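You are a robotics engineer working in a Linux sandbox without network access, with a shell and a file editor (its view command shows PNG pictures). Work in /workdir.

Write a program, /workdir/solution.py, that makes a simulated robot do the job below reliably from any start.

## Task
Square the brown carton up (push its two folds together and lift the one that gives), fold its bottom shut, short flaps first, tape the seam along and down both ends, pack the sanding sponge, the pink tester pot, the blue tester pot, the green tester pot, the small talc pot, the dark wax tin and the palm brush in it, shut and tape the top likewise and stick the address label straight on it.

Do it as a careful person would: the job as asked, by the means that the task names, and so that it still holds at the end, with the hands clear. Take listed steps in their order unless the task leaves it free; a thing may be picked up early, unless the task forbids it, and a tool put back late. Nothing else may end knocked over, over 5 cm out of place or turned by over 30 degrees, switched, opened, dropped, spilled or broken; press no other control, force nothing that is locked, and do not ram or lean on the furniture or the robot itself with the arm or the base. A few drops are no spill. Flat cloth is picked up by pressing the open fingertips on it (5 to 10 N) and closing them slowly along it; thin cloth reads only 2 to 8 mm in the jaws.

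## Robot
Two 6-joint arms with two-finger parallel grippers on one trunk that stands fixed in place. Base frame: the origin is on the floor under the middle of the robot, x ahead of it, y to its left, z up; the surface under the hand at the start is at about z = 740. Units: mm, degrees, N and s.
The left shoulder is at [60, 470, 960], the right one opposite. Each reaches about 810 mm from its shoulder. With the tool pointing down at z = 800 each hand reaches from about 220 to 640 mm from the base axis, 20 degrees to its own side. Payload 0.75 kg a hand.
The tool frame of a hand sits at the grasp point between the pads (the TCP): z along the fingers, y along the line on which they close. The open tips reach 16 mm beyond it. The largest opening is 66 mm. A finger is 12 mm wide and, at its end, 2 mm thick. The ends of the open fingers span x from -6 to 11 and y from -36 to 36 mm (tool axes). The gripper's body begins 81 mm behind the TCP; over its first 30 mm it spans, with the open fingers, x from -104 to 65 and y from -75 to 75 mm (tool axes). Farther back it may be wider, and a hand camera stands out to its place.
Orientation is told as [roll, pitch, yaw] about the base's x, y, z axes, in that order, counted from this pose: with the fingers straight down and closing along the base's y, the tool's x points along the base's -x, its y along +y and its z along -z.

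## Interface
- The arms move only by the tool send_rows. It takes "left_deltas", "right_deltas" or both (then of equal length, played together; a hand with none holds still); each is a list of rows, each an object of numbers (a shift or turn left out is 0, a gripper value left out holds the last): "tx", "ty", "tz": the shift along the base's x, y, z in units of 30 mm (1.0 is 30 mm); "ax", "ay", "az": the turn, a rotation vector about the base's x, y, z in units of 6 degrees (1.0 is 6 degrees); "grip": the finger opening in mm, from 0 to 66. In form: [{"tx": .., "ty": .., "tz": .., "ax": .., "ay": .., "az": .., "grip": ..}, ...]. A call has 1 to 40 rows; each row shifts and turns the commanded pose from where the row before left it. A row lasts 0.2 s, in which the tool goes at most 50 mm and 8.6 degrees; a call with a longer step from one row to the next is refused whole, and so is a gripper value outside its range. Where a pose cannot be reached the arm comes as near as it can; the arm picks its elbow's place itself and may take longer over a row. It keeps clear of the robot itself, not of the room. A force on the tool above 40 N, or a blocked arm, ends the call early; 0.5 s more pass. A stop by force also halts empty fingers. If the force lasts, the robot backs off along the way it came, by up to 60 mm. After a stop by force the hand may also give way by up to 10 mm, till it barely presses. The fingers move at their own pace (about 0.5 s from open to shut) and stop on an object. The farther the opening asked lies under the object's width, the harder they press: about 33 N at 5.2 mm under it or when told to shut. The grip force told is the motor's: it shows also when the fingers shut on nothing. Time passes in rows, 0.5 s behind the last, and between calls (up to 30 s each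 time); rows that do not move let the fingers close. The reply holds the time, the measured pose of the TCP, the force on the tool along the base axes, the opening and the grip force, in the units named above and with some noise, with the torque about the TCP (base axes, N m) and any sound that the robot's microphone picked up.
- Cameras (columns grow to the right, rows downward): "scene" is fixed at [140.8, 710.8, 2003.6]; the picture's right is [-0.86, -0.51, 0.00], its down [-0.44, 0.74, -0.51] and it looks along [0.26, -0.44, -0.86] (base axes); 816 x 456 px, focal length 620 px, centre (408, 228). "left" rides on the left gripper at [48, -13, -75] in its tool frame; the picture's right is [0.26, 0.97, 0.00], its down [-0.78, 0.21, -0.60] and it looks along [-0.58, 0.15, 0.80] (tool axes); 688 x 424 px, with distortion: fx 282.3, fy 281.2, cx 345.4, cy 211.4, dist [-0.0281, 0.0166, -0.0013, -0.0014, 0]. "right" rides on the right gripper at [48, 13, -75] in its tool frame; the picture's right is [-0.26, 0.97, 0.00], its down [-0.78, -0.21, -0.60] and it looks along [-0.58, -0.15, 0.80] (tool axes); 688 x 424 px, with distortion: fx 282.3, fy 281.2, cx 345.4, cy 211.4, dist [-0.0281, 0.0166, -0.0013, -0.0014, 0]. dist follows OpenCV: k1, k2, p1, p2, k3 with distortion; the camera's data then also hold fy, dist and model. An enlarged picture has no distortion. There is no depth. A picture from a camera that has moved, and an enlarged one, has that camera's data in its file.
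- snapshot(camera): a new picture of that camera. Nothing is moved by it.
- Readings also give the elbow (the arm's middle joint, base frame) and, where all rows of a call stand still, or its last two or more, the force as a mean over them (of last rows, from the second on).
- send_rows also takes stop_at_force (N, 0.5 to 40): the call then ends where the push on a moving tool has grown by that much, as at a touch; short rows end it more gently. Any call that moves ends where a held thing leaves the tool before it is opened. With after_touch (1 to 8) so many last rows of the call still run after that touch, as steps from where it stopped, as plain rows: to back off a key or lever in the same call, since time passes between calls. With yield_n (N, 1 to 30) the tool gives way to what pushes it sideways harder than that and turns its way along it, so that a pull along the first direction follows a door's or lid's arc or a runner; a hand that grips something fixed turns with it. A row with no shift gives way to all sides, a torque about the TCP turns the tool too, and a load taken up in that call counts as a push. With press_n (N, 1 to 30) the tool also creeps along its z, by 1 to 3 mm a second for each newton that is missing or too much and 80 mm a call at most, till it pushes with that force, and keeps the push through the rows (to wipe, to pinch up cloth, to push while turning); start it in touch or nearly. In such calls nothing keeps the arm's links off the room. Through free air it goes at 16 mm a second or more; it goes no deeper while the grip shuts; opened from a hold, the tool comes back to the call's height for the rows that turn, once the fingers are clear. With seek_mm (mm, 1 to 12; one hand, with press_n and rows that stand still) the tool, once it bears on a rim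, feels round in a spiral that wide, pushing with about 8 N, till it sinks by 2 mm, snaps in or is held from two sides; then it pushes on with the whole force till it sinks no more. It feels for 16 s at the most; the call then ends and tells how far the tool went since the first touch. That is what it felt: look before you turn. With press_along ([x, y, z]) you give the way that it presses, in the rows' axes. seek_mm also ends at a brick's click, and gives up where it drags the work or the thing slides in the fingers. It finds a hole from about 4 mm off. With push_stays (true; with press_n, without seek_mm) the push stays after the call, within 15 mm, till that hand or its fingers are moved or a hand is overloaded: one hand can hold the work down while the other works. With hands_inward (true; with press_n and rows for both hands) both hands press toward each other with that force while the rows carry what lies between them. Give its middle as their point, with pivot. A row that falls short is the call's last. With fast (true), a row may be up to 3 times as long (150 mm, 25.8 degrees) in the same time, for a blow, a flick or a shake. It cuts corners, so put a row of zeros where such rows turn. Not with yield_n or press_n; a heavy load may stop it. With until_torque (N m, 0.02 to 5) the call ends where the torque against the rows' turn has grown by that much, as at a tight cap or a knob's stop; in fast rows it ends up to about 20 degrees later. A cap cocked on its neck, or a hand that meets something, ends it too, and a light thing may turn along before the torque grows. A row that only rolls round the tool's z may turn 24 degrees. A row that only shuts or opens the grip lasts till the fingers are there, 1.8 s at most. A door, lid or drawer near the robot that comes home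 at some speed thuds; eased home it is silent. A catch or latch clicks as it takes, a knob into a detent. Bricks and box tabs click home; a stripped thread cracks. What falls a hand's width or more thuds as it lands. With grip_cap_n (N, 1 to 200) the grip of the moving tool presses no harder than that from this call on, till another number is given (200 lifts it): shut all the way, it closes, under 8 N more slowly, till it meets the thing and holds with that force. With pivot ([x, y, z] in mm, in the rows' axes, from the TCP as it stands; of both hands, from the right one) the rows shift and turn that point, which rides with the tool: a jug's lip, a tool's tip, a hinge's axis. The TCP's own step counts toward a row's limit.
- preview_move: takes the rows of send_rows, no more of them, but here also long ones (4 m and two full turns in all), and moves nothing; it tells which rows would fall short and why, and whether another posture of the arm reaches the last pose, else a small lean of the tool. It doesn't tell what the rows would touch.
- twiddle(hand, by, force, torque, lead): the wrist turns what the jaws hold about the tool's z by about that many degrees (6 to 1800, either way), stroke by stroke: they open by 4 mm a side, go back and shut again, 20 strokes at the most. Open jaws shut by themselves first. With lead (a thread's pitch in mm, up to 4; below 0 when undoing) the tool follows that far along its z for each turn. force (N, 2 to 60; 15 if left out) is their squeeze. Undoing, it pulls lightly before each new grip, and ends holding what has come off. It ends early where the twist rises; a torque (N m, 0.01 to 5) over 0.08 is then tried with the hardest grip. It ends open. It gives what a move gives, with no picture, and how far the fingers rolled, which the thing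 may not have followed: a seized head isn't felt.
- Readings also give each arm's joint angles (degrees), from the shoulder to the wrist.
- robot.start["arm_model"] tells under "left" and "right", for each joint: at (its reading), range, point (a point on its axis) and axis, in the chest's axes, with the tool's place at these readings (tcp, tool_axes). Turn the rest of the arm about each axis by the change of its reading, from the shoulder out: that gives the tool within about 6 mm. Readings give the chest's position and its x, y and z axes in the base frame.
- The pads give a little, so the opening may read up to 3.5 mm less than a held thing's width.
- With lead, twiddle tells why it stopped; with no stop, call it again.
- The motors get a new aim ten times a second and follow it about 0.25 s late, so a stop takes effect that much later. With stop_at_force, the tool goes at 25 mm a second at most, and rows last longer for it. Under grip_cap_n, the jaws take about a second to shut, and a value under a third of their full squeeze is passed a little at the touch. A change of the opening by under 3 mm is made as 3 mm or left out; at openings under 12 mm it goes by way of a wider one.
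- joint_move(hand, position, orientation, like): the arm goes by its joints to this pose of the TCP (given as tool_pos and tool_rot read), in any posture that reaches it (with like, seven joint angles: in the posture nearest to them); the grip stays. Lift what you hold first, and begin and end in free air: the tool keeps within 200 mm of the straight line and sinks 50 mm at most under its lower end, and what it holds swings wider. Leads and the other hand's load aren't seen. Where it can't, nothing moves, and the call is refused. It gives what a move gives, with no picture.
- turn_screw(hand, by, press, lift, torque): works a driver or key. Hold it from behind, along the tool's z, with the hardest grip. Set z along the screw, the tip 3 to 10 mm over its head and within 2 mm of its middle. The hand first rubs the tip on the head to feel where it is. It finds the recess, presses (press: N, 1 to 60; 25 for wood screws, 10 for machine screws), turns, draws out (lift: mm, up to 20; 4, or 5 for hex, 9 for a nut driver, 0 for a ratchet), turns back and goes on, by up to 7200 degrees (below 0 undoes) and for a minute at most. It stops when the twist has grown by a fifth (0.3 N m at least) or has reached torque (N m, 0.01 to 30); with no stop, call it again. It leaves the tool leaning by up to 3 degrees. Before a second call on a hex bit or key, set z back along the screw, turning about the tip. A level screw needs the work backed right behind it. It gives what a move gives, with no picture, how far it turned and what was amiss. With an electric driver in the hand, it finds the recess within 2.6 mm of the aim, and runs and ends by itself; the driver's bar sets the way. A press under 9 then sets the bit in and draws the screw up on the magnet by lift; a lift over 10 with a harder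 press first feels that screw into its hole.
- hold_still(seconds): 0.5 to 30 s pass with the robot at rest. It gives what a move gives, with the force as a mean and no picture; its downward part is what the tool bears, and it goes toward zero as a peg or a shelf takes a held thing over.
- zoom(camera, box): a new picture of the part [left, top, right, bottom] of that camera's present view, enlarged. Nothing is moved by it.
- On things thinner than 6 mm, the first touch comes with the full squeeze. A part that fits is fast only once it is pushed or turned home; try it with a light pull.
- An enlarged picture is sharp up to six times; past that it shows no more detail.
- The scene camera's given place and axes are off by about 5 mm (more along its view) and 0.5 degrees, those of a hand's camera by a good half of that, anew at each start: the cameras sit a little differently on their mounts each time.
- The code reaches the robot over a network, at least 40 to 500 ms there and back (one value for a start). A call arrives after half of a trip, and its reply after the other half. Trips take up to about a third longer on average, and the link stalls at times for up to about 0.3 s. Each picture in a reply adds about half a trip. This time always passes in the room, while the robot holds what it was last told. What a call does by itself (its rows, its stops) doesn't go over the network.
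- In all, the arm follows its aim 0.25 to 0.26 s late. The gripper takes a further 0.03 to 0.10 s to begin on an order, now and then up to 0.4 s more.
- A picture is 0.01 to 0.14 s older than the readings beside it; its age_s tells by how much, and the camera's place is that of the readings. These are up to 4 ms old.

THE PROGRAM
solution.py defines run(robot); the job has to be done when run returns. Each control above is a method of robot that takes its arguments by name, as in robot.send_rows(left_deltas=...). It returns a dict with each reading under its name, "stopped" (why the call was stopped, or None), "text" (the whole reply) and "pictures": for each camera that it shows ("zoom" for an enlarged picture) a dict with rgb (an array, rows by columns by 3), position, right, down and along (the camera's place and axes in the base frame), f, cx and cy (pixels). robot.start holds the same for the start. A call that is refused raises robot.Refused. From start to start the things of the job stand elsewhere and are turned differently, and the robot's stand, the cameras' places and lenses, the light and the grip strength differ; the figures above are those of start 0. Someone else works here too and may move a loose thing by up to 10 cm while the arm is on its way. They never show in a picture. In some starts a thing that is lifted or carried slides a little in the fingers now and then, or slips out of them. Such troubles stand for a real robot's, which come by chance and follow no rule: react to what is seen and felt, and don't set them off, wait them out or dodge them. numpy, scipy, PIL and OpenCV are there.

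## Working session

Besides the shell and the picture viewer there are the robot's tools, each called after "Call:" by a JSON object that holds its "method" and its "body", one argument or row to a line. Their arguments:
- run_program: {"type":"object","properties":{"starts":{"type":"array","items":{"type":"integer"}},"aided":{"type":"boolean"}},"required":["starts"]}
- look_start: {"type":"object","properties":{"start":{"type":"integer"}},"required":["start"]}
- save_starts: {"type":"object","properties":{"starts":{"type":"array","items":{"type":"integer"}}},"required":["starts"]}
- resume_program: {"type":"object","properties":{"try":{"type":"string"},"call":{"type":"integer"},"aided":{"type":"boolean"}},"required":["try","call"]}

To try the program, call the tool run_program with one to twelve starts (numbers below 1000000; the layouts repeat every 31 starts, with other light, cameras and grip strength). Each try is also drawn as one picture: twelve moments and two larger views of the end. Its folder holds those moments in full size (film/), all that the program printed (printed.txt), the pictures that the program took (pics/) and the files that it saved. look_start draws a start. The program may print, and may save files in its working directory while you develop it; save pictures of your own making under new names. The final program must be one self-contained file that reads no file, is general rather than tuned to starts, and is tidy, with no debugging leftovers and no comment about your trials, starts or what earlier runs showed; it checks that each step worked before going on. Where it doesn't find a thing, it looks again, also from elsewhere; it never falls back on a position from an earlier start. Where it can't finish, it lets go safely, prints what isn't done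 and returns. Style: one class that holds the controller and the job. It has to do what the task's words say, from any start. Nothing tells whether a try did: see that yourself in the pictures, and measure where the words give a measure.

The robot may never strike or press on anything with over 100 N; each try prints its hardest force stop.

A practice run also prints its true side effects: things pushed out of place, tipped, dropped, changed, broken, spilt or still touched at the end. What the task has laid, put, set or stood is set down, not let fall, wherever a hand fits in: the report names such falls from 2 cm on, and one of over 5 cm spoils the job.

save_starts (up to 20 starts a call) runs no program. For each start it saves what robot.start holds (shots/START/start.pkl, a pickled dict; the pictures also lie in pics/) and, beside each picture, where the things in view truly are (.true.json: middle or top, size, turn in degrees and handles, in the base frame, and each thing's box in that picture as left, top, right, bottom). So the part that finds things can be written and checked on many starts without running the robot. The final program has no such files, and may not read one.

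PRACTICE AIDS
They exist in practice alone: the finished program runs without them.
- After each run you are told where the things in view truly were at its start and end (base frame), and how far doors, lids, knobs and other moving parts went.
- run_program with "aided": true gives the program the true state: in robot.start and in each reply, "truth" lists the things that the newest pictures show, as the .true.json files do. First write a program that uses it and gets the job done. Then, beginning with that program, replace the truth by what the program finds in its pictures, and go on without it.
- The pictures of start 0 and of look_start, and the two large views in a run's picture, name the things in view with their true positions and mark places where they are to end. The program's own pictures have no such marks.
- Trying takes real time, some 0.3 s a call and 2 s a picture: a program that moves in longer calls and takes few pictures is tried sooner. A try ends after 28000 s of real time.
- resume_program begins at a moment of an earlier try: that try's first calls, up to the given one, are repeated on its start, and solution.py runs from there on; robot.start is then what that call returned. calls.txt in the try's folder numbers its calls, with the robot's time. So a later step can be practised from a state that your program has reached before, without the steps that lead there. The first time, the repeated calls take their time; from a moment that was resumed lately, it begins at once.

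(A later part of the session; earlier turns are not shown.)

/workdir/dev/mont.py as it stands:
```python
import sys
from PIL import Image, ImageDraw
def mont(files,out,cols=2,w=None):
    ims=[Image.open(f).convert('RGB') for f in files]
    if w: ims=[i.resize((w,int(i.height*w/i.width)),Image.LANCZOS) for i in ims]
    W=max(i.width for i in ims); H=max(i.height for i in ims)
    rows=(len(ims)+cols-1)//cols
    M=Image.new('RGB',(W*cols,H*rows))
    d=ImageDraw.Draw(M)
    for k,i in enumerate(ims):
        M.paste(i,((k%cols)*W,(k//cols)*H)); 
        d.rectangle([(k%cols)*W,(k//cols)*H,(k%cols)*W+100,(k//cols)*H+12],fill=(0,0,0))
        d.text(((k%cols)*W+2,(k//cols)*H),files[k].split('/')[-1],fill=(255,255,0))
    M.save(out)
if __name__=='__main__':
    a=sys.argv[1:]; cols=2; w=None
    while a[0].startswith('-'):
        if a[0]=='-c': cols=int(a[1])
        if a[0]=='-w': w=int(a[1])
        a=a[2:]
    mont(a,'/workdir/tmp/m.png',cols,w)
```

```bash
cd /workdir; cat src/m_motion.py src/p_fold.py
```

```text
class CartonPacker:
    """Controller and job."""

    def __init__(self, robot):
        self.robot = robot
        self.reading = robot.start
        self.offsets = {hand: np.zeros(6) for hand in HANDS}
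        self.way = {hand: np.zeros(6) for hand in HANDS}
        self.load = {hand: None for hand in HANDS}
        self.lever = {hand: np.zeros(3) for hand in HANDS}
        self.carried = {hand: [] for hand in HANDS}
        self.blocks = {"deck": DECK, "table": (np.array([500.0, 0.0, 600.0]), np.eye(3), np.array([600.0, 900.0, 200.0]))}
        self.goal, self.force, self.aim = {}, {}, {}
        for hand in HANDS:
            self.adopt(hand)

    # ---- Readings and motion ----

    def read_angles(self, hand):
        tool = Rotation.from_euler("xyz", self.reading[hand + "_tool_rot"], degrees=True).as_matrix() @ DOWN
        tip = np.array(self.reading[hand + "_tool_pos"]) + tool[:, 2] * TIP
        told = np.delete(np.array(self.reading[hand + "_joint angles"], float), 2)
        exact = inverse(hand, (tip, tool), told)
        return exact if np.abs(exact - told).max() < 0.3 else told

    def angles(self, hand):
        return self.read_angles(hand) + self.offsets[hand]

    def pose(self, hand):
        return forward(hand, self.angles(hand))

    def planned(self, hand):
        return forward(hand, self.goal[hand])

    def gap(self, hand):
        return self.reading[hand + "_finger_gap"]

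    def command(self, hand):
        """The pose to ask for so that the soft arm comes to rest at its goal, pushing as wanted."""
        q = self.goal[hand]
        tip, tool = forward(hand, q)
        torque = joint_torques(hand, q, self.force[hand], tip + tool @ self.lever[hand])
        if self.load[hand] is not None:
            weight, place = self.load[hand]
            torque += joint_torques(hand, q, EZ * weight, tip + tool @ place)
        return forward(hand, q - self.offsets[hand] + SAG + PLAY * self.way[hand] + np.degrees(torque / STIFFNESS))

    def adopt(self, hand):
        """Takes the place where the arm stands as its goal."""
        self.goal[hand], self.force[hand] = self.angles(hand), np.zeros(3)
        self.aim[hand] = self.command(hand)

    def send(self, rows, grips=None, **options):
        """Plays rows (six numbers each) for one hand or both; tells whether they ran through."""
        count = len(next(iter(rows.values())))
        for first in range(0, count, 40):
            deltas = {}
            for hand, own in rows.items():
                part = [dict(zip(("tx", "ty", "tz", "ax", "ay", "az"), map(float, row))) for row in own[first:first + 40]]
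                if grips and hand in grips and first == 0:
                    part[0]["grip"] = float(grips[hand])
                deltas[hand + "_deltas"] = part
            self.reading = self.robot.send_rows(**deltas, **options)
            if self.reading["stopped"]:
                for hand in rows:
                    self.adopt(hand)
                return False
        return True

    def follow(self, steps, grips=None, rest=0, **options):
        """Leads the arms through steps, each {hand: (joint angles, force)}."""
        hands = [hand for hand in HANDS if hand in steps[0]]
        rows = {hand: [] for hand in hands}
        for step in steps:
            new = {}
            for hand in hands:
                q, self.force[hand] = step[hand]
                self.way[hand] = np.clip(self.way[hand] + (q - self.goal[hand]) / 0.3, -1, 1)
                self.goal[hand] = q
                aim = self.command(hand)
                new[hand], self.aim[hand] = row_between(self.aim[hand], aim), aim
            parts = int(max(max(norm(row[:3]) / 1.6, norm(row[3:]) / 1.4) for row in new.values())) + 1
            for hand in hands:
                rows[hand] += [new[hand] / parts] * parts
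        for hand in hands:
            rows[hand] += [np.zeros(6)] * rest
        return self.send(rows, grips, **options)

    def move(self, *ways, step=25.0, grips=None, rest=0, **options):
        """Moves in straight lines through ways, each {hand: (tip, axes[, force to push with])}."""
        hands = [hand for hand in HANDS if any(hand in way for way in ways)]
        here = {hand: (*self.planned(hand), self.force[hand]) for hand in hands}
        q = {hand: self.goal[hand] for hand in hands}
        steps = []
        for way in ways:
            there = {hand: (*way[hand], np.zeros(3))[:3] if hand in way else here[hand] for hand in hands}
            count = max(max(norm(there[hand][0] - here[hand][0]) / step, norm(there[hand][2] - here[hand][2]) / 4,
                            norm(turn_vector(there[hand][1] @ here[hand][1].T)) / min(7.0, 2 + step / 5)) for hand in hands)
            count = int(count) + 1
            for k in range(1, count + 1):
                steps.append({})
                for hand in hands:
                    pose = between(here[hand], there[hand], k / count)
                    q[hand] = inverse(hand, pose, q[hand])
                    steps[-1][hand] = (q[hand], pose[2])
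            here = there
        return self.follow(steps, grips, rest, **options)

    def shift(self, step=25.0, **by):
        return self.move({hand: shifted(self.planned(hand), vector) for hand, vector in by.items()}, step=step)

    def settle(self, *hands, tries=2, within=2.0):
        """Takes out what free arms still miss their goals by."""
        for _ in range(tries):
            rows = {hand: row_between(self.pose(hand), self.planned(hand)) for hand in hands}
            rows = {hand: row for hand, row in rows.items()
                    if norm(self.pose(hand)[0] - self.planned(hand)[0]) > within or norm(row[3:]) * 6 > 1.0}
            if not rows:
                return
            parts = int(max(max(norm(row[:3]), norm(row[3:])) for row in rows.values())) + 1
            self.send({hand: [row / parts] * parts for hand, row in rows.items()})

    def grip(self, cap=200, **openings):
        self.send({hand: [np.zeros(6)] * 3 for hand in openings}, openings, grip_cap_n=cap)

    def touch(self, hand, direction, depth, force=7.0):
        """Feels its way along a direction; tells whether it met something."""
        return not self.move({hand: shifted(self.planned(hand), direction * depth)}, step=4, stop_at_force=force)

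    def glide(self, *targets, grips=None):
        """Takes the arms straight through their joints' space to each of these sets of angles."""
        here, steps = {hand: self.goal[hand] for hand in targets[0]}, []
        for there in targets:
            count = int(max(np.abs(there[hand] - here[hand]).max() for hand in there) / 6) + 1
            steps += [{hand: (here[hand] + (there[hand] - here[hand]) * k / count, np.zeros(3)) for hand in there}
                      for k in range(1, count + 1)]
            here = there
        return self.follow(steps, grips)

    def clearance(self, angles):
        """How far the arms, at these angles, keep from the things around and from each other."""
        balls = {hand: arm_balls(hand, angles.get(hand, self.goal[hand]), self.carried[hand]) for hand in HANDS}
        (left, left_radii), (right, right_radii) = balls.values()
        least = (np.linalg.norm(left[:, None] - right, axis=2) - left_radii[:, None] - right_radii).min()
        for hand in angles:
            centres, radii = balls[hand]
            least = min(least, *((block_distance(centres, block) - radii).min() for block in self.blocks.values()))
        return least

    def swing(self, poses, grips=None, then=()):
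        """Takes the hands through free air to poses, by a detour if need be, in postures that suit the ways to come."""
        start = {hand: self.goal[hand] for hand in poses}
        end = {hand: postures(hand, pose)[0] for hand, pose in poses.items()}

        def aside(angles, lift, pull):
            moved = {}
            for hand, q in angles.items():
                tip, tool = forward(hand, q)
                home = unit(at_height(SHOULDER[hand] + 200 * EX - tip, 0) + EY * SIDE[OTHER[hand]])
                moved[hand] = np.clip(inverse(hand, (tip + lift * EZ + pull * home, tool), q), LOWEST + 2, HIGHEST - 2)
            return moved

        def room(route):
            return min(self.clearance({hand: a[hand] + (b[hand] - a[hand]) * share for hand in a})
                       for a, b in zip([start] + route, route) for share in np.linspace(0.1, 1, 10))

        wanted = min(20.0, self.clearance(start) - 3, self.clearance(end) - 3)
        routes = [[end]] + [[aside(start, lift, pull), aside(end, lift, pull), end]
                            for lift, pull in ((50, 0), (50, 70), (110, 40), (20, 150), (110, 140), (180, 100), (180, 220))]
        route = next((route for route in routes if room(route) >= wanted), None) or max(routes, key=room)
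        self.glide(*route, grips=grips)
        self.settle(*poses)

    # ---- Squaring up and standing ----

    def square_up(self, centre, yaw):
        """Pushes the two folds together, lifts the one that gives and bends the walls past square."""
        u, v = level_axes(yaw)
        line = at_height(centre, TABLE) - 30 * v
        frames = {"left": axes(leaning(u, 18), u), "right": axes(leaning(-u, 5), -v)}
        spots = {"left": line - 140 * u, "right": line + 308 * u}
        self.swing({hand: (spots[hand] + 100 * EZ, frames[hand]) for hand in HANDS}, dict.fromkeys(HANDS, 0))
        self.move({hand: (spots[hand] + 22 * EZ, frames[hand]) for hand in HANDS}, step=15)
        self.settle(*HANDS)
        folds = {}
        for hand, along in (("left", -124), ("right", 292)):
            self.touch(hand, -EZ, 40)
            folds[hand] = at_height(line + along * u, self.pose(hand)[0][2])

        def push(force, angle=0, lean=(18, 0), slide=0, lift=0):
            c, s = cos_sin(angle)
            left = folds["left"] + u * slide
            right = folds["right"] + u * (170 * (c - 1) + slide) + EZ * 170 * s
            squeeze = unit(right - left) * force
            return {"left": (left, axes(leaning(u, lean[0]), u) @ about_z(lean[1]), squeeze),
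                    "right": (right, frames["right"], EZ * lift - squeeze)}

        self.move(push(0), push(8), step=8, rest=2)
        for force in (12, 16, 20, 24, 27, 30, 33):
            self.move(push(force, lift=8), rest=4)
            self.rep(force)
            if self.pose("right")[0][2] - folds["right"][2] > 18:
                break
        self.move(push(14, 14), push(10, 22, slide=5), push(7, 35, (22, 0), 20), push(5, 50, (32, 90), 45), step=8)

        def bend(angle, levelled, lean):
            c, s = cos_sin(angle)
            tip = turn(v * np.degrees(np.arctan2(170 * s, 240 + 170 * c)) * levelled)
            left, right = tip @ (-240 * u), tip @ (170 * (c * u + s * EZ))
            middle = line + u * (110 - (left + right) @ u / 2)
            return {"left": (middle + left - 2 * u + 2 * EZ, axes(leaning(u, lean), -v), 2 * u),
                    "right": (middle + right - 4 * EZ, axes(leaning(-u, 10), -v), -2 * u)}

        for args in ((60, .5, 35), (75, .8, 38), (90, 1, 40), (105, 1, 45), (120, 1, 50), (135, 1, 55)):
            self.move(bend(*args), step=10, rest=1)
        self.move(bend(135, 1, 55), rest=20); self.see('over')
        self.move(*(bend(*args) for args in ((120, .9, 55), (105, .6, 55), (95, .3, 55), (85, .1, 50), (75, 0, 50), (60, 0, 50))), step=10)
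        self.shift(left=-30 * u + 5 * EZ, right=40 * u + 50 * EZ)
        self.shift(left=-20 * u + 130 * EZ, right=20 * u + 30 * EZ)

    def stand(self, centre, yaw, spot):
        """Takes the lying carton by the short flaps that face the robot and stands it on its other end."""
        ways = []
        for tipped in range(0, 91, 15):
            share = tipped / 90
            c, s = cos_sin(tipped)
            middle = at_height(centre + (spot - centre) * share, TABLE + 140 * s + 88 * c + 25)
            ways.append(stand_grip(middle, yaw + (-90 - yaw) * share, tipped, splay=20 * share))
        before, holding = stand_grip(centre, yaw, 0, back=65), stand_grip(centre, yaw, 0)
        above = {hand: shifted(pose, 50 * EZ) for hand, pose in stand_grip(centre, yaw, 0, 50, back=90).items()}
        self.swing(above, dict.fromkeys(HANDS, 56), then=[before, holding, *ways])
        self.move(before)
        self.settle(*HANDS)
        self.move(holding, step=12)
        self.settle(*HANDS, tries=1)
        self.grip(left=0, right=0); self.see('held')
        self.move(*ways, step=15)
        self.settle(*HANDS)
        self.move({hand: shifted(self.planned(hand), -45 * EZ) for hand in HANDS}, step=4, stop_at_force=8)
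        self.grip(left=30, right=30)
        middle = at_height(spot, 880)
        self.move(stand_grip(middle, -90, 90, 22, 5), stand_grip(middle, -90, 90, 7, 5, depth=-25), step=15, grips=dict.fromkeys(HANDS, 40))

    # ---- Folding ----

    def crease_short_flaps(self, rim, yaw, spot):
        """Takes the carton by its short flaps to a spot and starts the crease of each."""
        def hold(hand, fold, at=spot, turned=-90.0, radius=50.0):
            return {hand: short_flap_grip(at, turned, hand, fold, -20, radius)}

        def both(fold, *args):
            return {**hold("left", fold, *args), **hold("right", fold, *args)}

        self.swing(both(-10, rim, yaw, 115), dict.fromkeys(HANDS, 56))
        self.move(both(-3, rim, yaw), step=12)
        self.settle(*HANDS, tries=1)
        self.grip(left=0, right=0); self.see('held')
        self.move(*(both(-3, rim + (spot - rim) * share + 5 * EZ, yaw + (-90 - yaw) * share) for share in (0, 0.5, 1)), both(-3), step=15)
        self.move({**hold("left", 15), **hold("right", -14)}, hold("left", 30), hold("left", 42), hold("left", 18), step=10)
        self.grip(left=30)
        self.move(hold("left", 18, radius=110), shifted_way(hold("left", -20, radius=110), 30 * EZ + 40 * EY), step=20); self.see('left')
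        self.move(*(hold("right", fold) for fold in (0, 15, 30, 42, 18)), step=10)
        self.grip(right=30)
        self.move(hold("right", 18, radius=110), shifted_way(hold("right", -20, radius=110), 30 * EZ - 40 * EY), step=20); self.see('right')

    def tuck_short_flaps(self, rim, yaw):
        """Bends both short flaps so far in that they spring back no higher than level."""
        u, _ = level_axes(yaw)

        def push(fold, lean, off=6.0, lift=0.0):
            return {hand: (on_flap(rim + SIDE[hand] * HALF_LENGTH * u + (lift - 3.5) * EZ, -SIDE[hand] * u, fold, 62, off),
                           axes(leaning(-SIDE[hand] * u, lean), -SIDE[hand] * u)) for hand in HANDS}

        bends = [push(*args) for args in ((15, 35), (30, 33), (50, 30), (70, 30), (90, 30), (110, 25), (125, 18), (140, 10), (155, 3), (168, 0))]
        self.swing(push(10, 35, 30, 50), dict.fromkeys(HANDS, 40), then=bends)
        self.move(push(10, 35, 20), step=15)
        self.settle(*HANDS); self.see('ready')
        self.move(*bends[:3], step=8); self.see('50')
        self.move(*bends[3:], step=8, rest=8); self.see('in')
        self.move(*bends[-2:3:-1], push(70, 30, 25), push(50, 30, 25, 60), step=15); self.see('rest')

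    def shut_long_flaps(self, rim, yaw, spot, new_yaw):
        """Carries the carton by its long flaps, folds them, and leaves the left hand on both across the seam."""
        def hold(at, turned, radius=32.0):
            u, v = level_axes(turned)
            return {"left": (at + HALF_WIDTH * v - 45 * u + radius * EZ, tilted(-u, v, 20, 0, 1)),
                    "right": (at - HALF_WIDTH * v + 58 * u + (radius + 15) * EZ, tilted(u, v, 20, 0, -1))}

        carrying = [hold(rim + (spot - rim) * share + 2 * EZ, yaw + (new_yaw - yaw) * share) for share in np.linspace(0, 1, 7)]
        self.swing(hold(rim, yaw, 110), dict.fromkeys(HANDS, 56), then=carrying)
        self.move(hold(rim, yaw), step=12)
        self.settle(*HANDS, tries=1)
        self.grip(left=0, right=0); self.see('held')
        self.move(*carrying, hold(spot, new_yaw), step=15)
        self.settle(*HANDS, tries=1); self.see('carried')
        u, v = level_axes(new_yaw)
        holding = self.planned("left")

        def near(fold, radius=70.0, off=3.0, effort=1.0):
            push = flap_force(v, fold, radius) * effort
            return {"right": (on_flap(spot - HALF_WIDTH * v + 20 * u, v, fold, radius, off), tilted(u, v, 25, -17, -1), push),
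                    "left": (*holding, -v * (push @ v))}

        def far(fold, lean, radius, opening, effort=1.0):
            point = on_flap(spot + HALF_WIDTH * v - 45 * u, -v, fold, radius, 3)
            return {"left": (*by_finger(point, tilted(-u, v, 20, -lean, 1), v, opening), flap_force(-v, fold, radius) * effort)}

        self.grip(right=40)
        self.move(near(0, 105, 0, 0), near(0, 105, 30, 0), near(0, 70, 20, 0), step=15)
        self.grip(right=0)
        self.settle("right")
        for fold in (0, 15, 30, 45, 60, 75, 90):
            self.move(near(fold), step=8); self.see(fold); self.rep('')
        self.move({"right": (*self.planned("right"), -18 * EZ)}, rest=2); self.see('pressed'); self.rep('')
        self.move(far(20, 20, 32, 6, 0), far(35, 35, 32, 6, 0), step=8); self.see('creased')
        self.grip(left=28)
        self.move(far(25, 20, 70, 28, 0), step=12); self.see('opened')
        for fold, lean in ((40, 15), (55, 10), (72, 5), (90, 0)):
            self.move(far(fold, lean, 71, 28), step=8); self.see(fold); self.rep('')
        self.move({"left": (*self.planned("left"), -24 * EZ), "right": self.planned("right")}, rest=2)
        self.shift(right=80 * EZ + 30 * u - 40 * v); self.see('shut'); self.rep('')
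```

```bash
cd /workdir; cat src/q_tape.py dev/aid.py dev/gun.py dev/mk.sh dev/e.py dev/fake.py
```

```text
    # ---- Taping ----

    def on_gun(self, roller, frame):
        """The right hand's pose that puts the gun it holds there."""
        return roller + frame @ self.gun_hold[0], frame @ self.gun_hold[1]

    def roller(self):
        tip, tool = self.pose("right")
        return tip + tool @ self.lever["right"]

    def hold_gun(self, hold):
        self.gun_hold = place, frame = hold
        self.lever["right"] = -frame.T @ place
        self.load["right"] = (GUN_WEIGHT[0], frame.T @ (GUN_WEIGHT[1] - place))
        self.carried["right"] = [np.column_stack([(GUN_BALLS[:, :3] - place) @ frame, GUN_BALLS[:, 3]])]

    def take_gun(self, roller, yaw):
        """Takes the gun by its handle, as near to the roll as the fingers go."""
        self.gun_hold = GUN_HOLD
        along = heading(yaw)
        grasp = self.on_gun(roller, about_z(yaw))
        self.swing({"right": shifted(backed(grasp, 70), 60 * EZ)}, {"right": 50})
        self.move({"right": backed(grasp, 60)}, {"right": shifted(grasp, 9 * EZ - 6 * along)}, step=12)
        self.settle("right")
        self.touch("right", -EZ, 25)
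        self.shift(right=3 * EZ)
        self.touch("right", along, 16)
        self.shift(right=-3 * along)
        self.grip(right=0); self.look('gripped', cam='right')
        self.gun_rest = self.pose("right")
        self.hold_gun(GUN_HOLD)
        self.shift(right=170 * EZ - 30 * EY)

    def return_gun(self):
        above = shifted(self.gun_rest, 170 * EZ - 30 * EY)
        self.move({"right": above}, {"right": shifted(self.gun_rest, 35 * EZ)})
        self.settle("right")
        self.touch("right", -EZ, 50)
        self.lever["right"], self.load["right"], self.carried["right"] = np.zeros(3), None, []
        self.move({"right": self.planned("right")})
        self.grip(right=50)
        self.move({"right": backed(self.planned("right"), 70)}, step=12)
        self.shift(right=100 * EZ)

    def tape(self, top, yaw):
        """Runs the gun up the far end, along the seam and down the near end, and cuts."""
        u, v = level_axes(yaw)
        wall = HALF_LENGTH + 2 + ROLLER

        def at(along, up, lean, inward=0.0, down=0.0, aside=0.0):
            return {"right": (*self.on_gun(top + along * u + aside * v + up * EZ, gun_axes(-u, lean)), inward * u - down * EZ)}

        self.move(at(wall + 36, -20, 10, aside=-130), at(wall + 36, -50, 10))
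        self.settle("right")
        self.gauge_gun(top, yaw)
        self.move(at(wall + 20, -60, 10))
        self.settle("right")
        self.move(at(wall, -60, 10), at(wall, -60, 10, -4), step=6, rest=3); self.look('press')
        self.move(at(wall, -30, 10, -4), at(wall, 0, 10, -4), step=6); self.look('up', cam='left')
        self.move(at(wall - 3, 14, 10, -3), at(wall - 10, 21, 10, -2, 1), step=4); self.look('edge', cam='left')
        self.move(at(wall - 18, 18, 10, -1, 5), step=4); self.look('on', cam='left')
        self.move(at(wall - 24, 13, 10, -1, 10), step=4); self.look('on', cam='left')
        self.move(at(50, ROLLER, 10, -1, 10), step=8, rest=2); self.look('50')
        steady = (top + 60 * v + 10 * u, tilted(-u, v, 20, 35, 1))
        self.move({"left": self.planned("left")})
        self.shift(left=25 * EZ)
        self.move({"left": shifted(steady, 20 * EZ - 30 * u)}, grips={"left": 0})
        self.move({"left": shifted(steady, 20 * EZ)}, {"left": steady}, {"left": (*steady, -20 * EZ)}, step=6, rest=2)
        self.move(at(0, ROLLER, 20, -1, 9), at(-95, ROLLER, 50, -1, 8), step=8, rest=2); self.look(-95)
        last = self.roller()
        for along in range(-99, -160, -4):
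            self.move(at(along, ROLLER, 50, -1, 6), step=8)
            if self.roller()[2] < last[2] - 4:
                break
            last = self.roller()
        end, level = (last - top) @ u - 8, last[2] - top[2] - ROLLER; self.look(('corner', end, level), top - u * 130 - EZ * 30, 120)
        self.move(at(end, level - 5, 50), at(end, level - 14, 50, 3), at(end, level - 25, 50, 4), step=4, rest=2); self.look('below', top - u * 130 - EZ * 30, 120)
        self.move(at(end, level - 54, 50, 4), step=5, rest=2); self.look('down', top - u * 130 - EZ * 30, 120)
        for out, lean in ((0, 42), (-3, 34), (-7, 26), (-12, 18), (-18, 10), (-24, 0)):
            self.move(at(end + out, level - 54, lean, 3), step=5, rest=2); self.look(lean, top - u * 130 - EZ * 30, 120)
        self.move(at(end - 50, level - 50, 5), at(end - 50, 50, 10)); self.look('off', top - u * 130 - EZ * 30, 120)
        self.move({"left": self.planned("left")})
        self.shift(left=100 * EZ + 120 * v)
        self.move(at(-60, 60, 10, aside=-60), at(wall, 40, 10, aside=-130))

import pickle,time
np.set_printoptions(precision=1,suppress=True,linewidth=200)
cs=cos_sin
def watchdog(sec=900):
    import threading,os,sys
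    def die(): print('WATCHDOG'); sys.stdout.flush(); os._exit(3)
    t=threading.Timer(sec,die); t.daemon=True; t.start()
def truebox(T):
    """box frame from truth parts: centre, R=[U,V(top),N], theta, flap angles"""
    th=90.
    for k,g in (('left',0),('right',0),('back',1)):
        t=T.get(f'brown carton {k} wall')
        if t: th=180-t['now'] if g else t['now']
    c,s=cs(th); e=np.array([c,0,s]); V=EY; m=e*85
    W={'front':(np.zeros(3),EZ),'back':(e*170,-EZ),'left':(-120*EX+m,np.array([s,0,-c])),'right':(120*EX+m,-np.array([s,0,-c]))}
    A=[];B=[];fl={}
    for k,(p,n) in W.items():
        t=T.get('brown carton' if k=='front' else f'brown carton {k} wall')
        if t: A.append(p-n*1.8-m); B.append(t['centre'])
        for e2,sg in (('bottom',-1),('top',1)):
            t=T.get(f'brown carton {k} {e2} flap')
            if t:
                h=p+V*sg*(55.5 if k in('front','back') else 52); a,b=cs(t['now']); d=V*sg*a+n*b; o=V*sg*b-n*a
                A+=[h+d*42.5+o*1.8-m,h-m]; B+=[t['centre'],t['pivot']]; fl[k[0]+e2[0]]=t['now']
    if len(A)<3: return None
    A=np.array(A);B=np.array(B,float)
    R=Rotation.align_vectors(B-B.mean(0),A-A.mean(0))[0].as_matrix(); p=B.mean(0)-R@A.mean(0)
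    return p,R,th,fl,np.abs(A@R.T+p-B).max()
class Dev(CartonPacker):
    def __init__(s,robot,sec=900):
        watchdog(sec); s.truth={}; s.fresh={}; s.note(robot.start); s.scn=robot.start.get('pictures',{}).get('scene')
        if 'left_tool_pos' not in robot.start: robot.start=robot.send_rows(left_deltas=[{}])
        super().__init__(robot); s.c=np.array([400,20,850.])
    def note(s,r): s.fresh={t['name']:t for t in r.get('truth',[])}; s.truth.update(s.fresh)
    def follow(s,steps,*a,**k):
        for h in steps[0]:
            m=min(steps,key=lambda e:margin(e[h][0]))[h][0]
            if margin(m)<0: print('  !! limit',h,m)
        r=super().follow(steps,*a,**k)
        for l in s.reading.get('text','').split('\n'):
            if l.startswith('heard'): print('  ~',s.reading['time_s'],l)
        if not r and 'stop_at_force' not in k: print('  !! stopped',s.reading['time_s'],s.reading['stopped'][:110])
        return r
    def shot(s,c):
        r=s.robot.snapshot(camera=c); s.note(r)
        if c=='scene': s.scn=r['pictures']['scene']
        return r['pictures'][c]
    def zoom_at(s,P,half):
        if s.scn is None: s.shot('scene')
        cam=s.scn; H,W=456,816; d=np.asarray(P,float)-cam['position']; z=d@cam['along']
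        u=cam['cx']+cam['f']*(d@cam['right'])/z; v=cam['cy']+cam['f']*(d@cam['down'])/z
        hh=min(half*cam['f']/z,H/2); hw=hh*W/H; u=np.clip(u,hw,W-hw); v=np.clip(v,hh,H-hh)
        r=s.robot.zoom(camera='scene',box=[int(max(0,u-hw)),int(max(0,v-hh)),int(min(W,u+hw)),int(min(H,v+hh))]); s.note(r); return r['pictures']['zoom']
    def see(x,tag='',P=None,half=260,cam=None):
        x.shot(cam) if cam else x.zoom_at(x.c if P is None else P,half)
        b=truebox(x.fresh); g=x.fresh.get('red tape gun'); g='gun %s y%s t%s'%(g['centre'],g['yaw'],g['tilt']) if g else ''
        if b is None: print(' >>',tag,'no box',g); return
        p,R,th,fl,e=b; x.c,x.R,x.th=p,R,th
        k=np.argmax(np.abs(R[2])); u=R[:,0]; x.u=unit(u*[1,1,0])
        print(' >>',tag,p.round(),'yaw %.0f'%bearing(u),'UVN'[k]+'+-'[int(R[2,k]<0)],'tilt %.0f'%np.degrees(np.arccos(min(1,abs(R[2,k])))),'th %.0f'%th,' '.join(f'{k}{v:.0f}' for k,v in fl.items()),g)
    def rep(s,tag,*hs):
        print(tag,'t',s.reading['time_s'],*[f"{h[0]} {s.pose(h)[0]} err {s.pose(h)[0]-s.planned(h)[0]} F {s.reading[h+'_contact_force']} gap {s.gap(h)}" for h in hs or HANDS])
def standing(x,H): return at_height(x.c,H), wrap(bearing(x.u)+60,180)-60
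def block(x,half): x.blocks['carton']=(x.c.copy(),about_z(bearing(x.u)),np.array(half,float))
class GunDev(Dev):
    def look(x,tag,P=None,half=200,cam=None):
        x.shot(cam) if cam else x.zoom_at(x.c+EZ*60 if P is None else P,half); t=x.fresh.get('red tape gun',{})
        tip,R=x.pose('right'); G=R@x.gun_hold[1].T; P=tip-G@x.gun_hold[0]; b=truebox(x.fresh)
        u,v=level_axes(x.yaw); B=np.column_stack([u,v,EZ]); tp,Rp=x.planned('right'); Pp=tp-Rp@x.gun_hold[1].T@x.gun_hold[0]
        print(tag,'t',x.reading['time_s'],'roller',(P-x.top)@B,'err',(P-Pp)@B,'F',(x.reading['right_contact_force']@B).round(),
              *(['c',G.T@(np.array(t['centre'])-P)] if t else []),*([b[0].round(),*[round(v) for k,v in b[3].items() if k in('fb','bb','ft','bt')]] if b else []))
        return t,G
    def gauge_gun(x,top,yaw):
        t,G=x.look('gauge',top+heading(yaw)*175+EZ*50); tip,R=x.pose('right')
        if t:
            G2=G@about_y(t['tilt']-np.degrees(np.arccos(G[2,2]))); P2=np.array(t['centre'])-G2@[-141,50,0]
            x.hold_gun((G2.T@(tip-P2),G2.T@R))
#!/bin/bash
cd /workdir; cat src/[a-y]_*.py dev/aid.py "$@" > solution.py; python3 -c "import ast;ast.parse(open('solution.py').read())"
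def run(robot):
    x=GunDev(robot,1500); x.see('start'); block(x,(125,90,140)); H=RIM_INVERTED
    see,rep=x.see,x.rep; x.see=x.rep=lambda *a,**k:None
    x.shut_long_flaps(*standing(x,H),np.array([410,-40,H]),-33); x.see=see; x.see('shut')
    x.top,x.yaw=standing(x,940.); block(x,(125,90,100)); x.blocks['carton'][0][2]=840
    x.take_gun(np.array([463,-226,765.])-about_z(2)@[-141,50,0],2)
    x.tape(x.top,x.yaw); x.return_gun(); x.see('end')
    u,v=level_axes(x.yaw); x.swing({'right':(x.top+u*190-v*110-EZ*0,axes(unit(v-u*.2-EZ*.9),-v))},{'right':66}); x.shot('right')
"""dry run: kinematic fake robot, prints joint-limit warnings"""
import sys; sys.path.insert(0,'dev')
src=open('solution.py').read(); G={}; exec(src,G); globals().update(G)
class Fake:
    def __init__(s,truth):
        s.q={'left':np.array([20,-5,91,0,94,20.]),'right':np.array([59,55,22,0,104,59.])}; s.cmd={h:forward(h,s.q[h]) for h in HANDS}; s.g=dict.fromkeys(HANDS,66); s.t=0; s.n=0; s.truth=truth; s.start=s.r()
    def r(s,st=None):
        d=dict(time_s=round(s.t,1),stopped=st,truth=s.truth)
        for h in HANDS:
            q=s.q[h]; p,R=forward(h,q); d[h+'_tool_pos']=p-R[:,2]*16; d[h+'_tool_rot']=Rotation.from_matrix(R@DOWN).as_euler('xyz',degrees=True); d[h+'_joint angles']=np.insert(q,2,0); d[h+'_finger_gap']=s.g[h]; d[h+'_contact_force']=[0,0,0]; d[h+'_wrist_torque']=[0,0,0]; d[h+'_gripper_force']=30
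        return d
    def send_rows(s,**k):
        s.n+=1; assert s.n<5000
        for h in HANDS:
            for r in k.get(h+'_deltas',[]):
                p,R=s.cmd[h]; R2=turn([6*r.get(a,0) for a in('ax','ay','az')])@R; p=p-R[:,2]*16+np.array([30*r.get(a,0) for a in('tx','ty','tz')])+R2[:,2]*16; s.cmd[h]=(p,R2); s.q[h]=inverse(h,s.cmd[h],s.q[h]+SAG)-SAG; s.g[h]=max(3,r.get('grip',s.g[h]))
        s.t+=.5+.2*len(k.get('left_deltas') or k.get('right_deltas')); return s.r()
    def hold_still(s,seconds): return s.r()
```

```bash
cd /workdir; P=runs/052_start9/pics; python3 dev/mont.py -c 3 -w 640 $P/185_zoom.png $P/187_zoom.png $P/189_zoom.png $P/200_zoom.png $P/213_zoom.png $P/217_right.png; grep -n -i "force" runs/052_start9/calls.txt | head; tail -5 runs/052_start9/calls.txt
```

```text
178 304.7 s zoom
179 309.6 s send_rows
180 310.8 s send_rows
181 311.7 s send_rows
182 311.8 s snapshot
```

View /workdir/tmp/m.png

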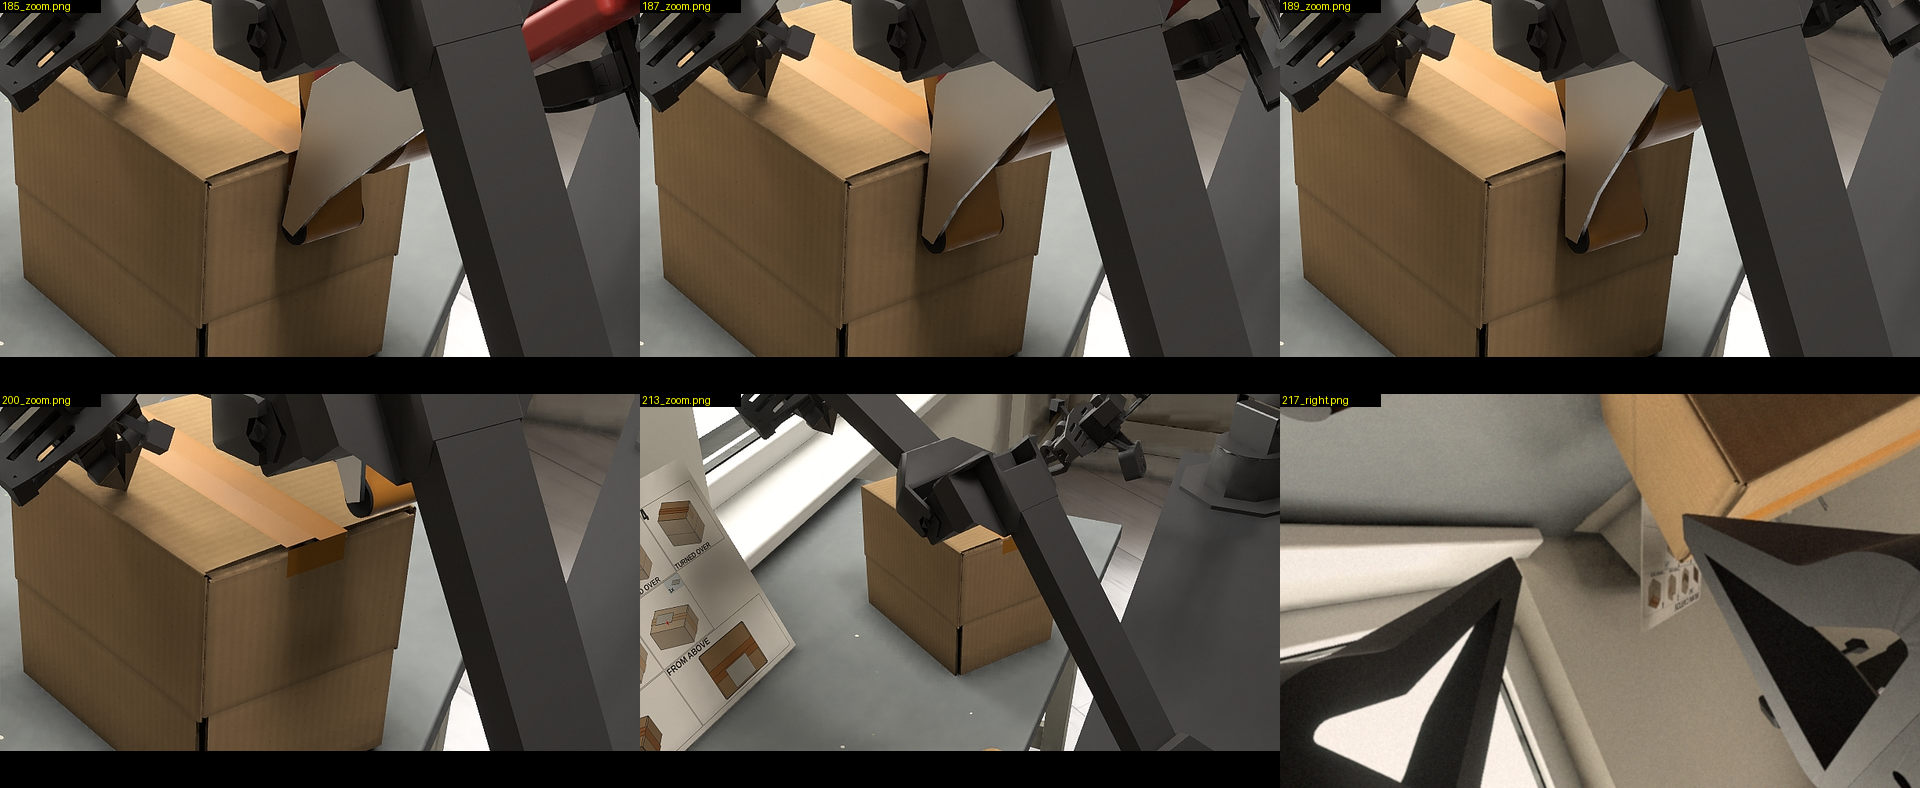

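```bash
cd /workdir; P=runs/052_start9/pics; ls $P | grep png | tr '\n' ' '; python3 dev/mont.py -c 2 -w 900 $P/181_zoom.png $P/183_zoom.png $P/185_zoom.png $P/192_zoom.png $P/196_zoom.png $P/198_zoom.png; ls runs/052_start9 runs/052_start9/film
```

```text
093_zoom.png 094_scene.png 095_zoom.png 129_zoom.png 143_right.png 148_zoom.png 153_zoom.png 155_left.png 158_left.png 160_left.png 162_left.png 164_zoom.png 171_zoom.png 181_zoom.png 183_zoom.png 185_zoom.png 187_zoom.png 189_zoom.png 192_zoom.png 194_zoom.png 196_zoom.png 198_zoom.png 200_zoom.png 213_zoom.png 217_right.png runs/052_start9:
calls.txt
film
film.png
pics
printed.txt
solution.py

runs/052_start9/film:
00_136s.png
01_137s.png
02_152s.png
03_161s.png
04_180s.png
05_194s.png
06_216s.png
07_228s.png
08_256s.png
09_271s.png
10_304s.png
11_312s.png
```

View /workdir/tmp/m.png

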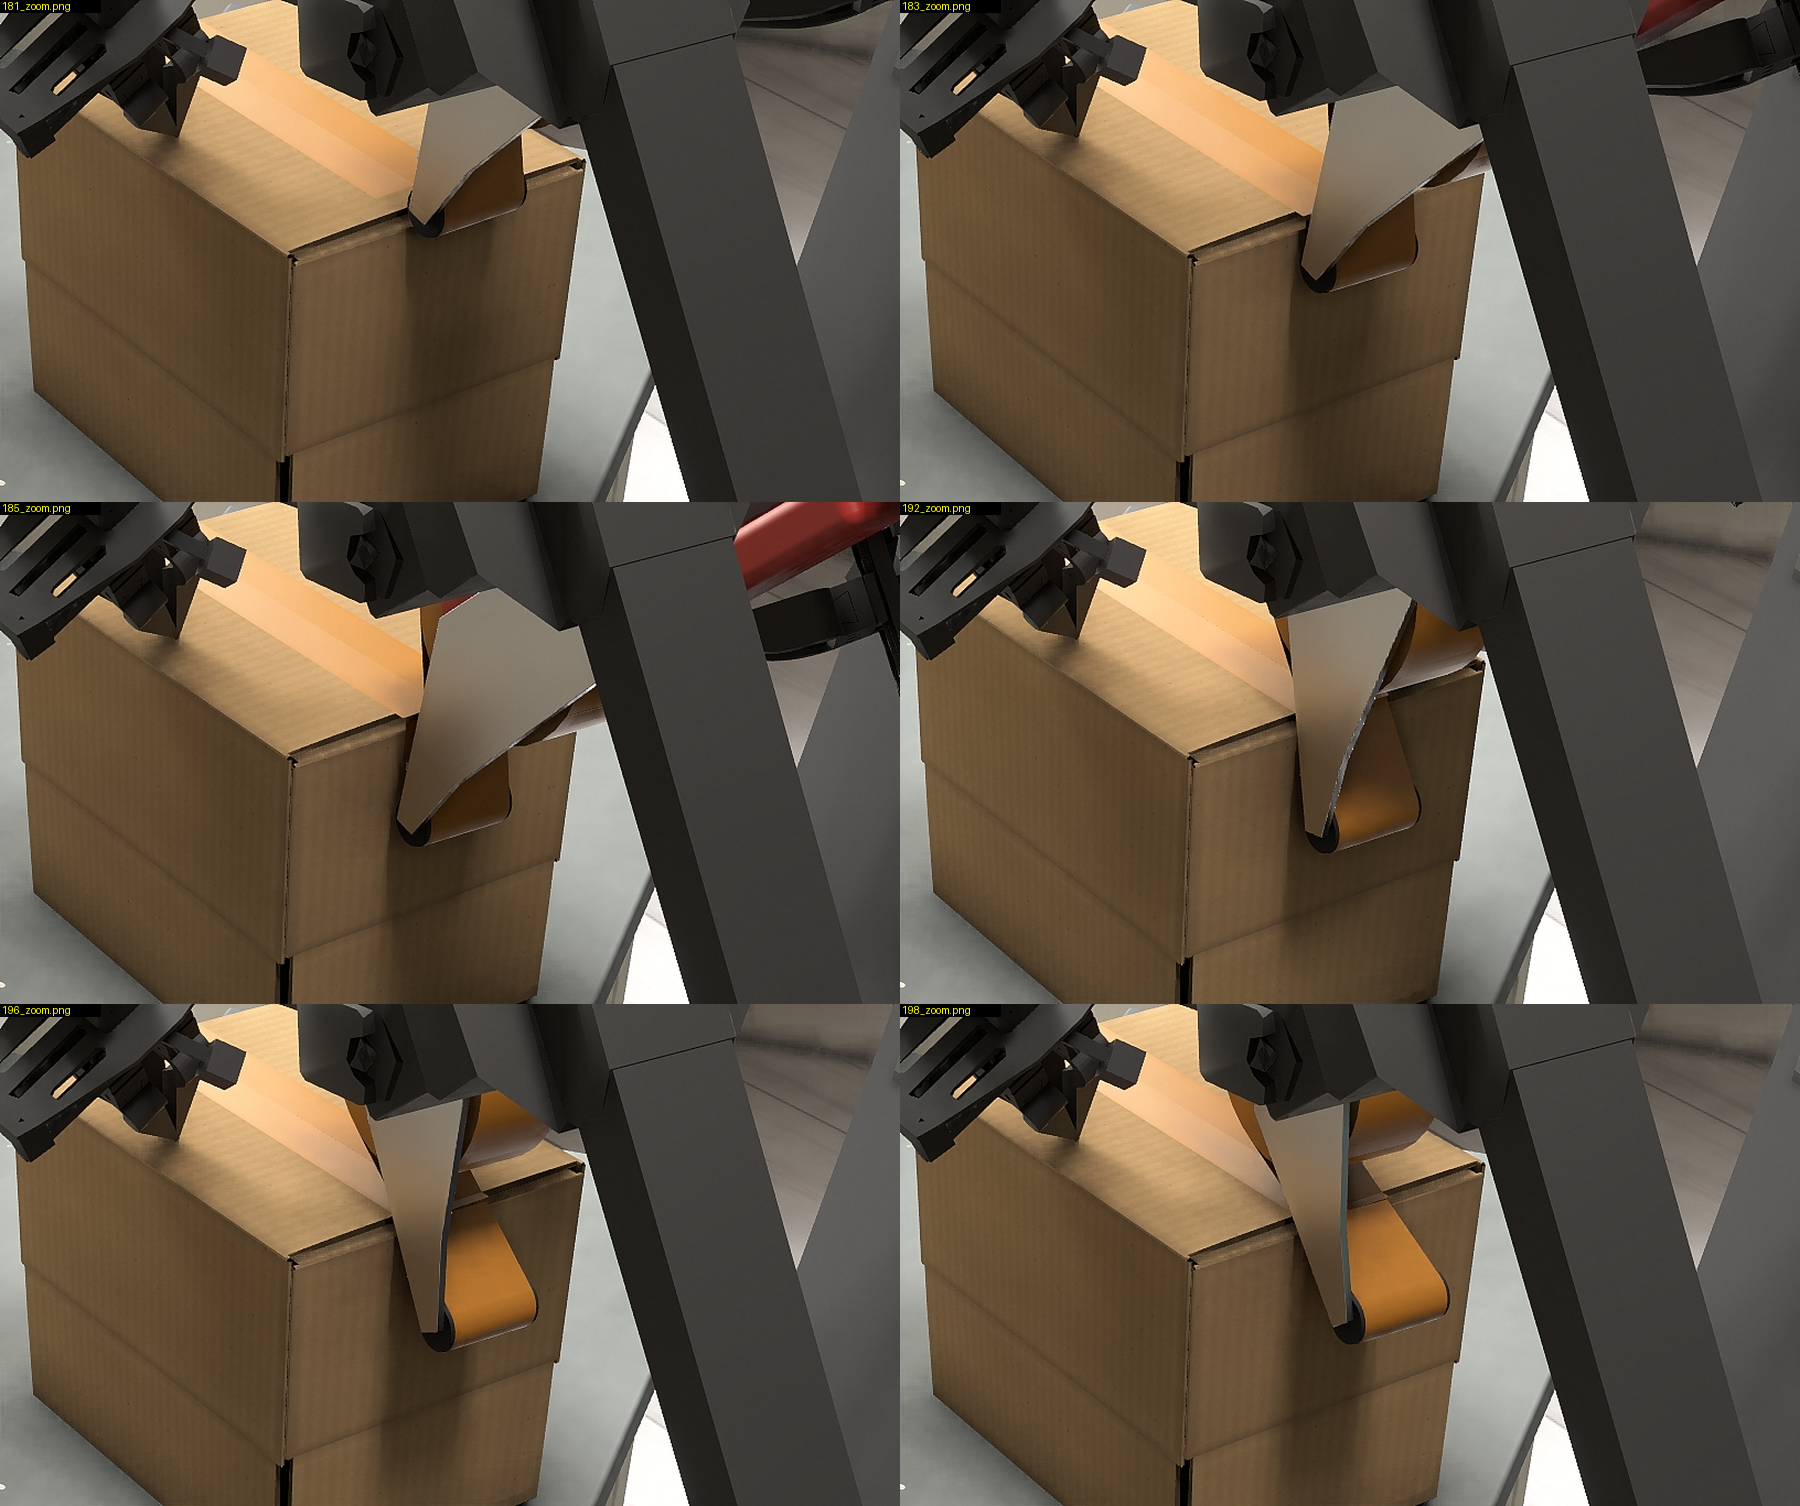

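```bash
cd /workdir; P=runs/052_start9/pics; python3 dev/mont.py -c 3 -w 660 $P/143_right.png $P/148_zoom.png $P/153_zoom.png $P/155_left.png $P/158_left.png $P/160_left.png $P/162_left.png $P/164_zoom.png runs/052_start9/film/11_312s.png; ls pics tmp | head -80
```

```text
pics:

tmp:
m.png
m0.png
m12.png
m18.png
m6.png
r.py
r2.py
r3.py
t.py
u.py
```

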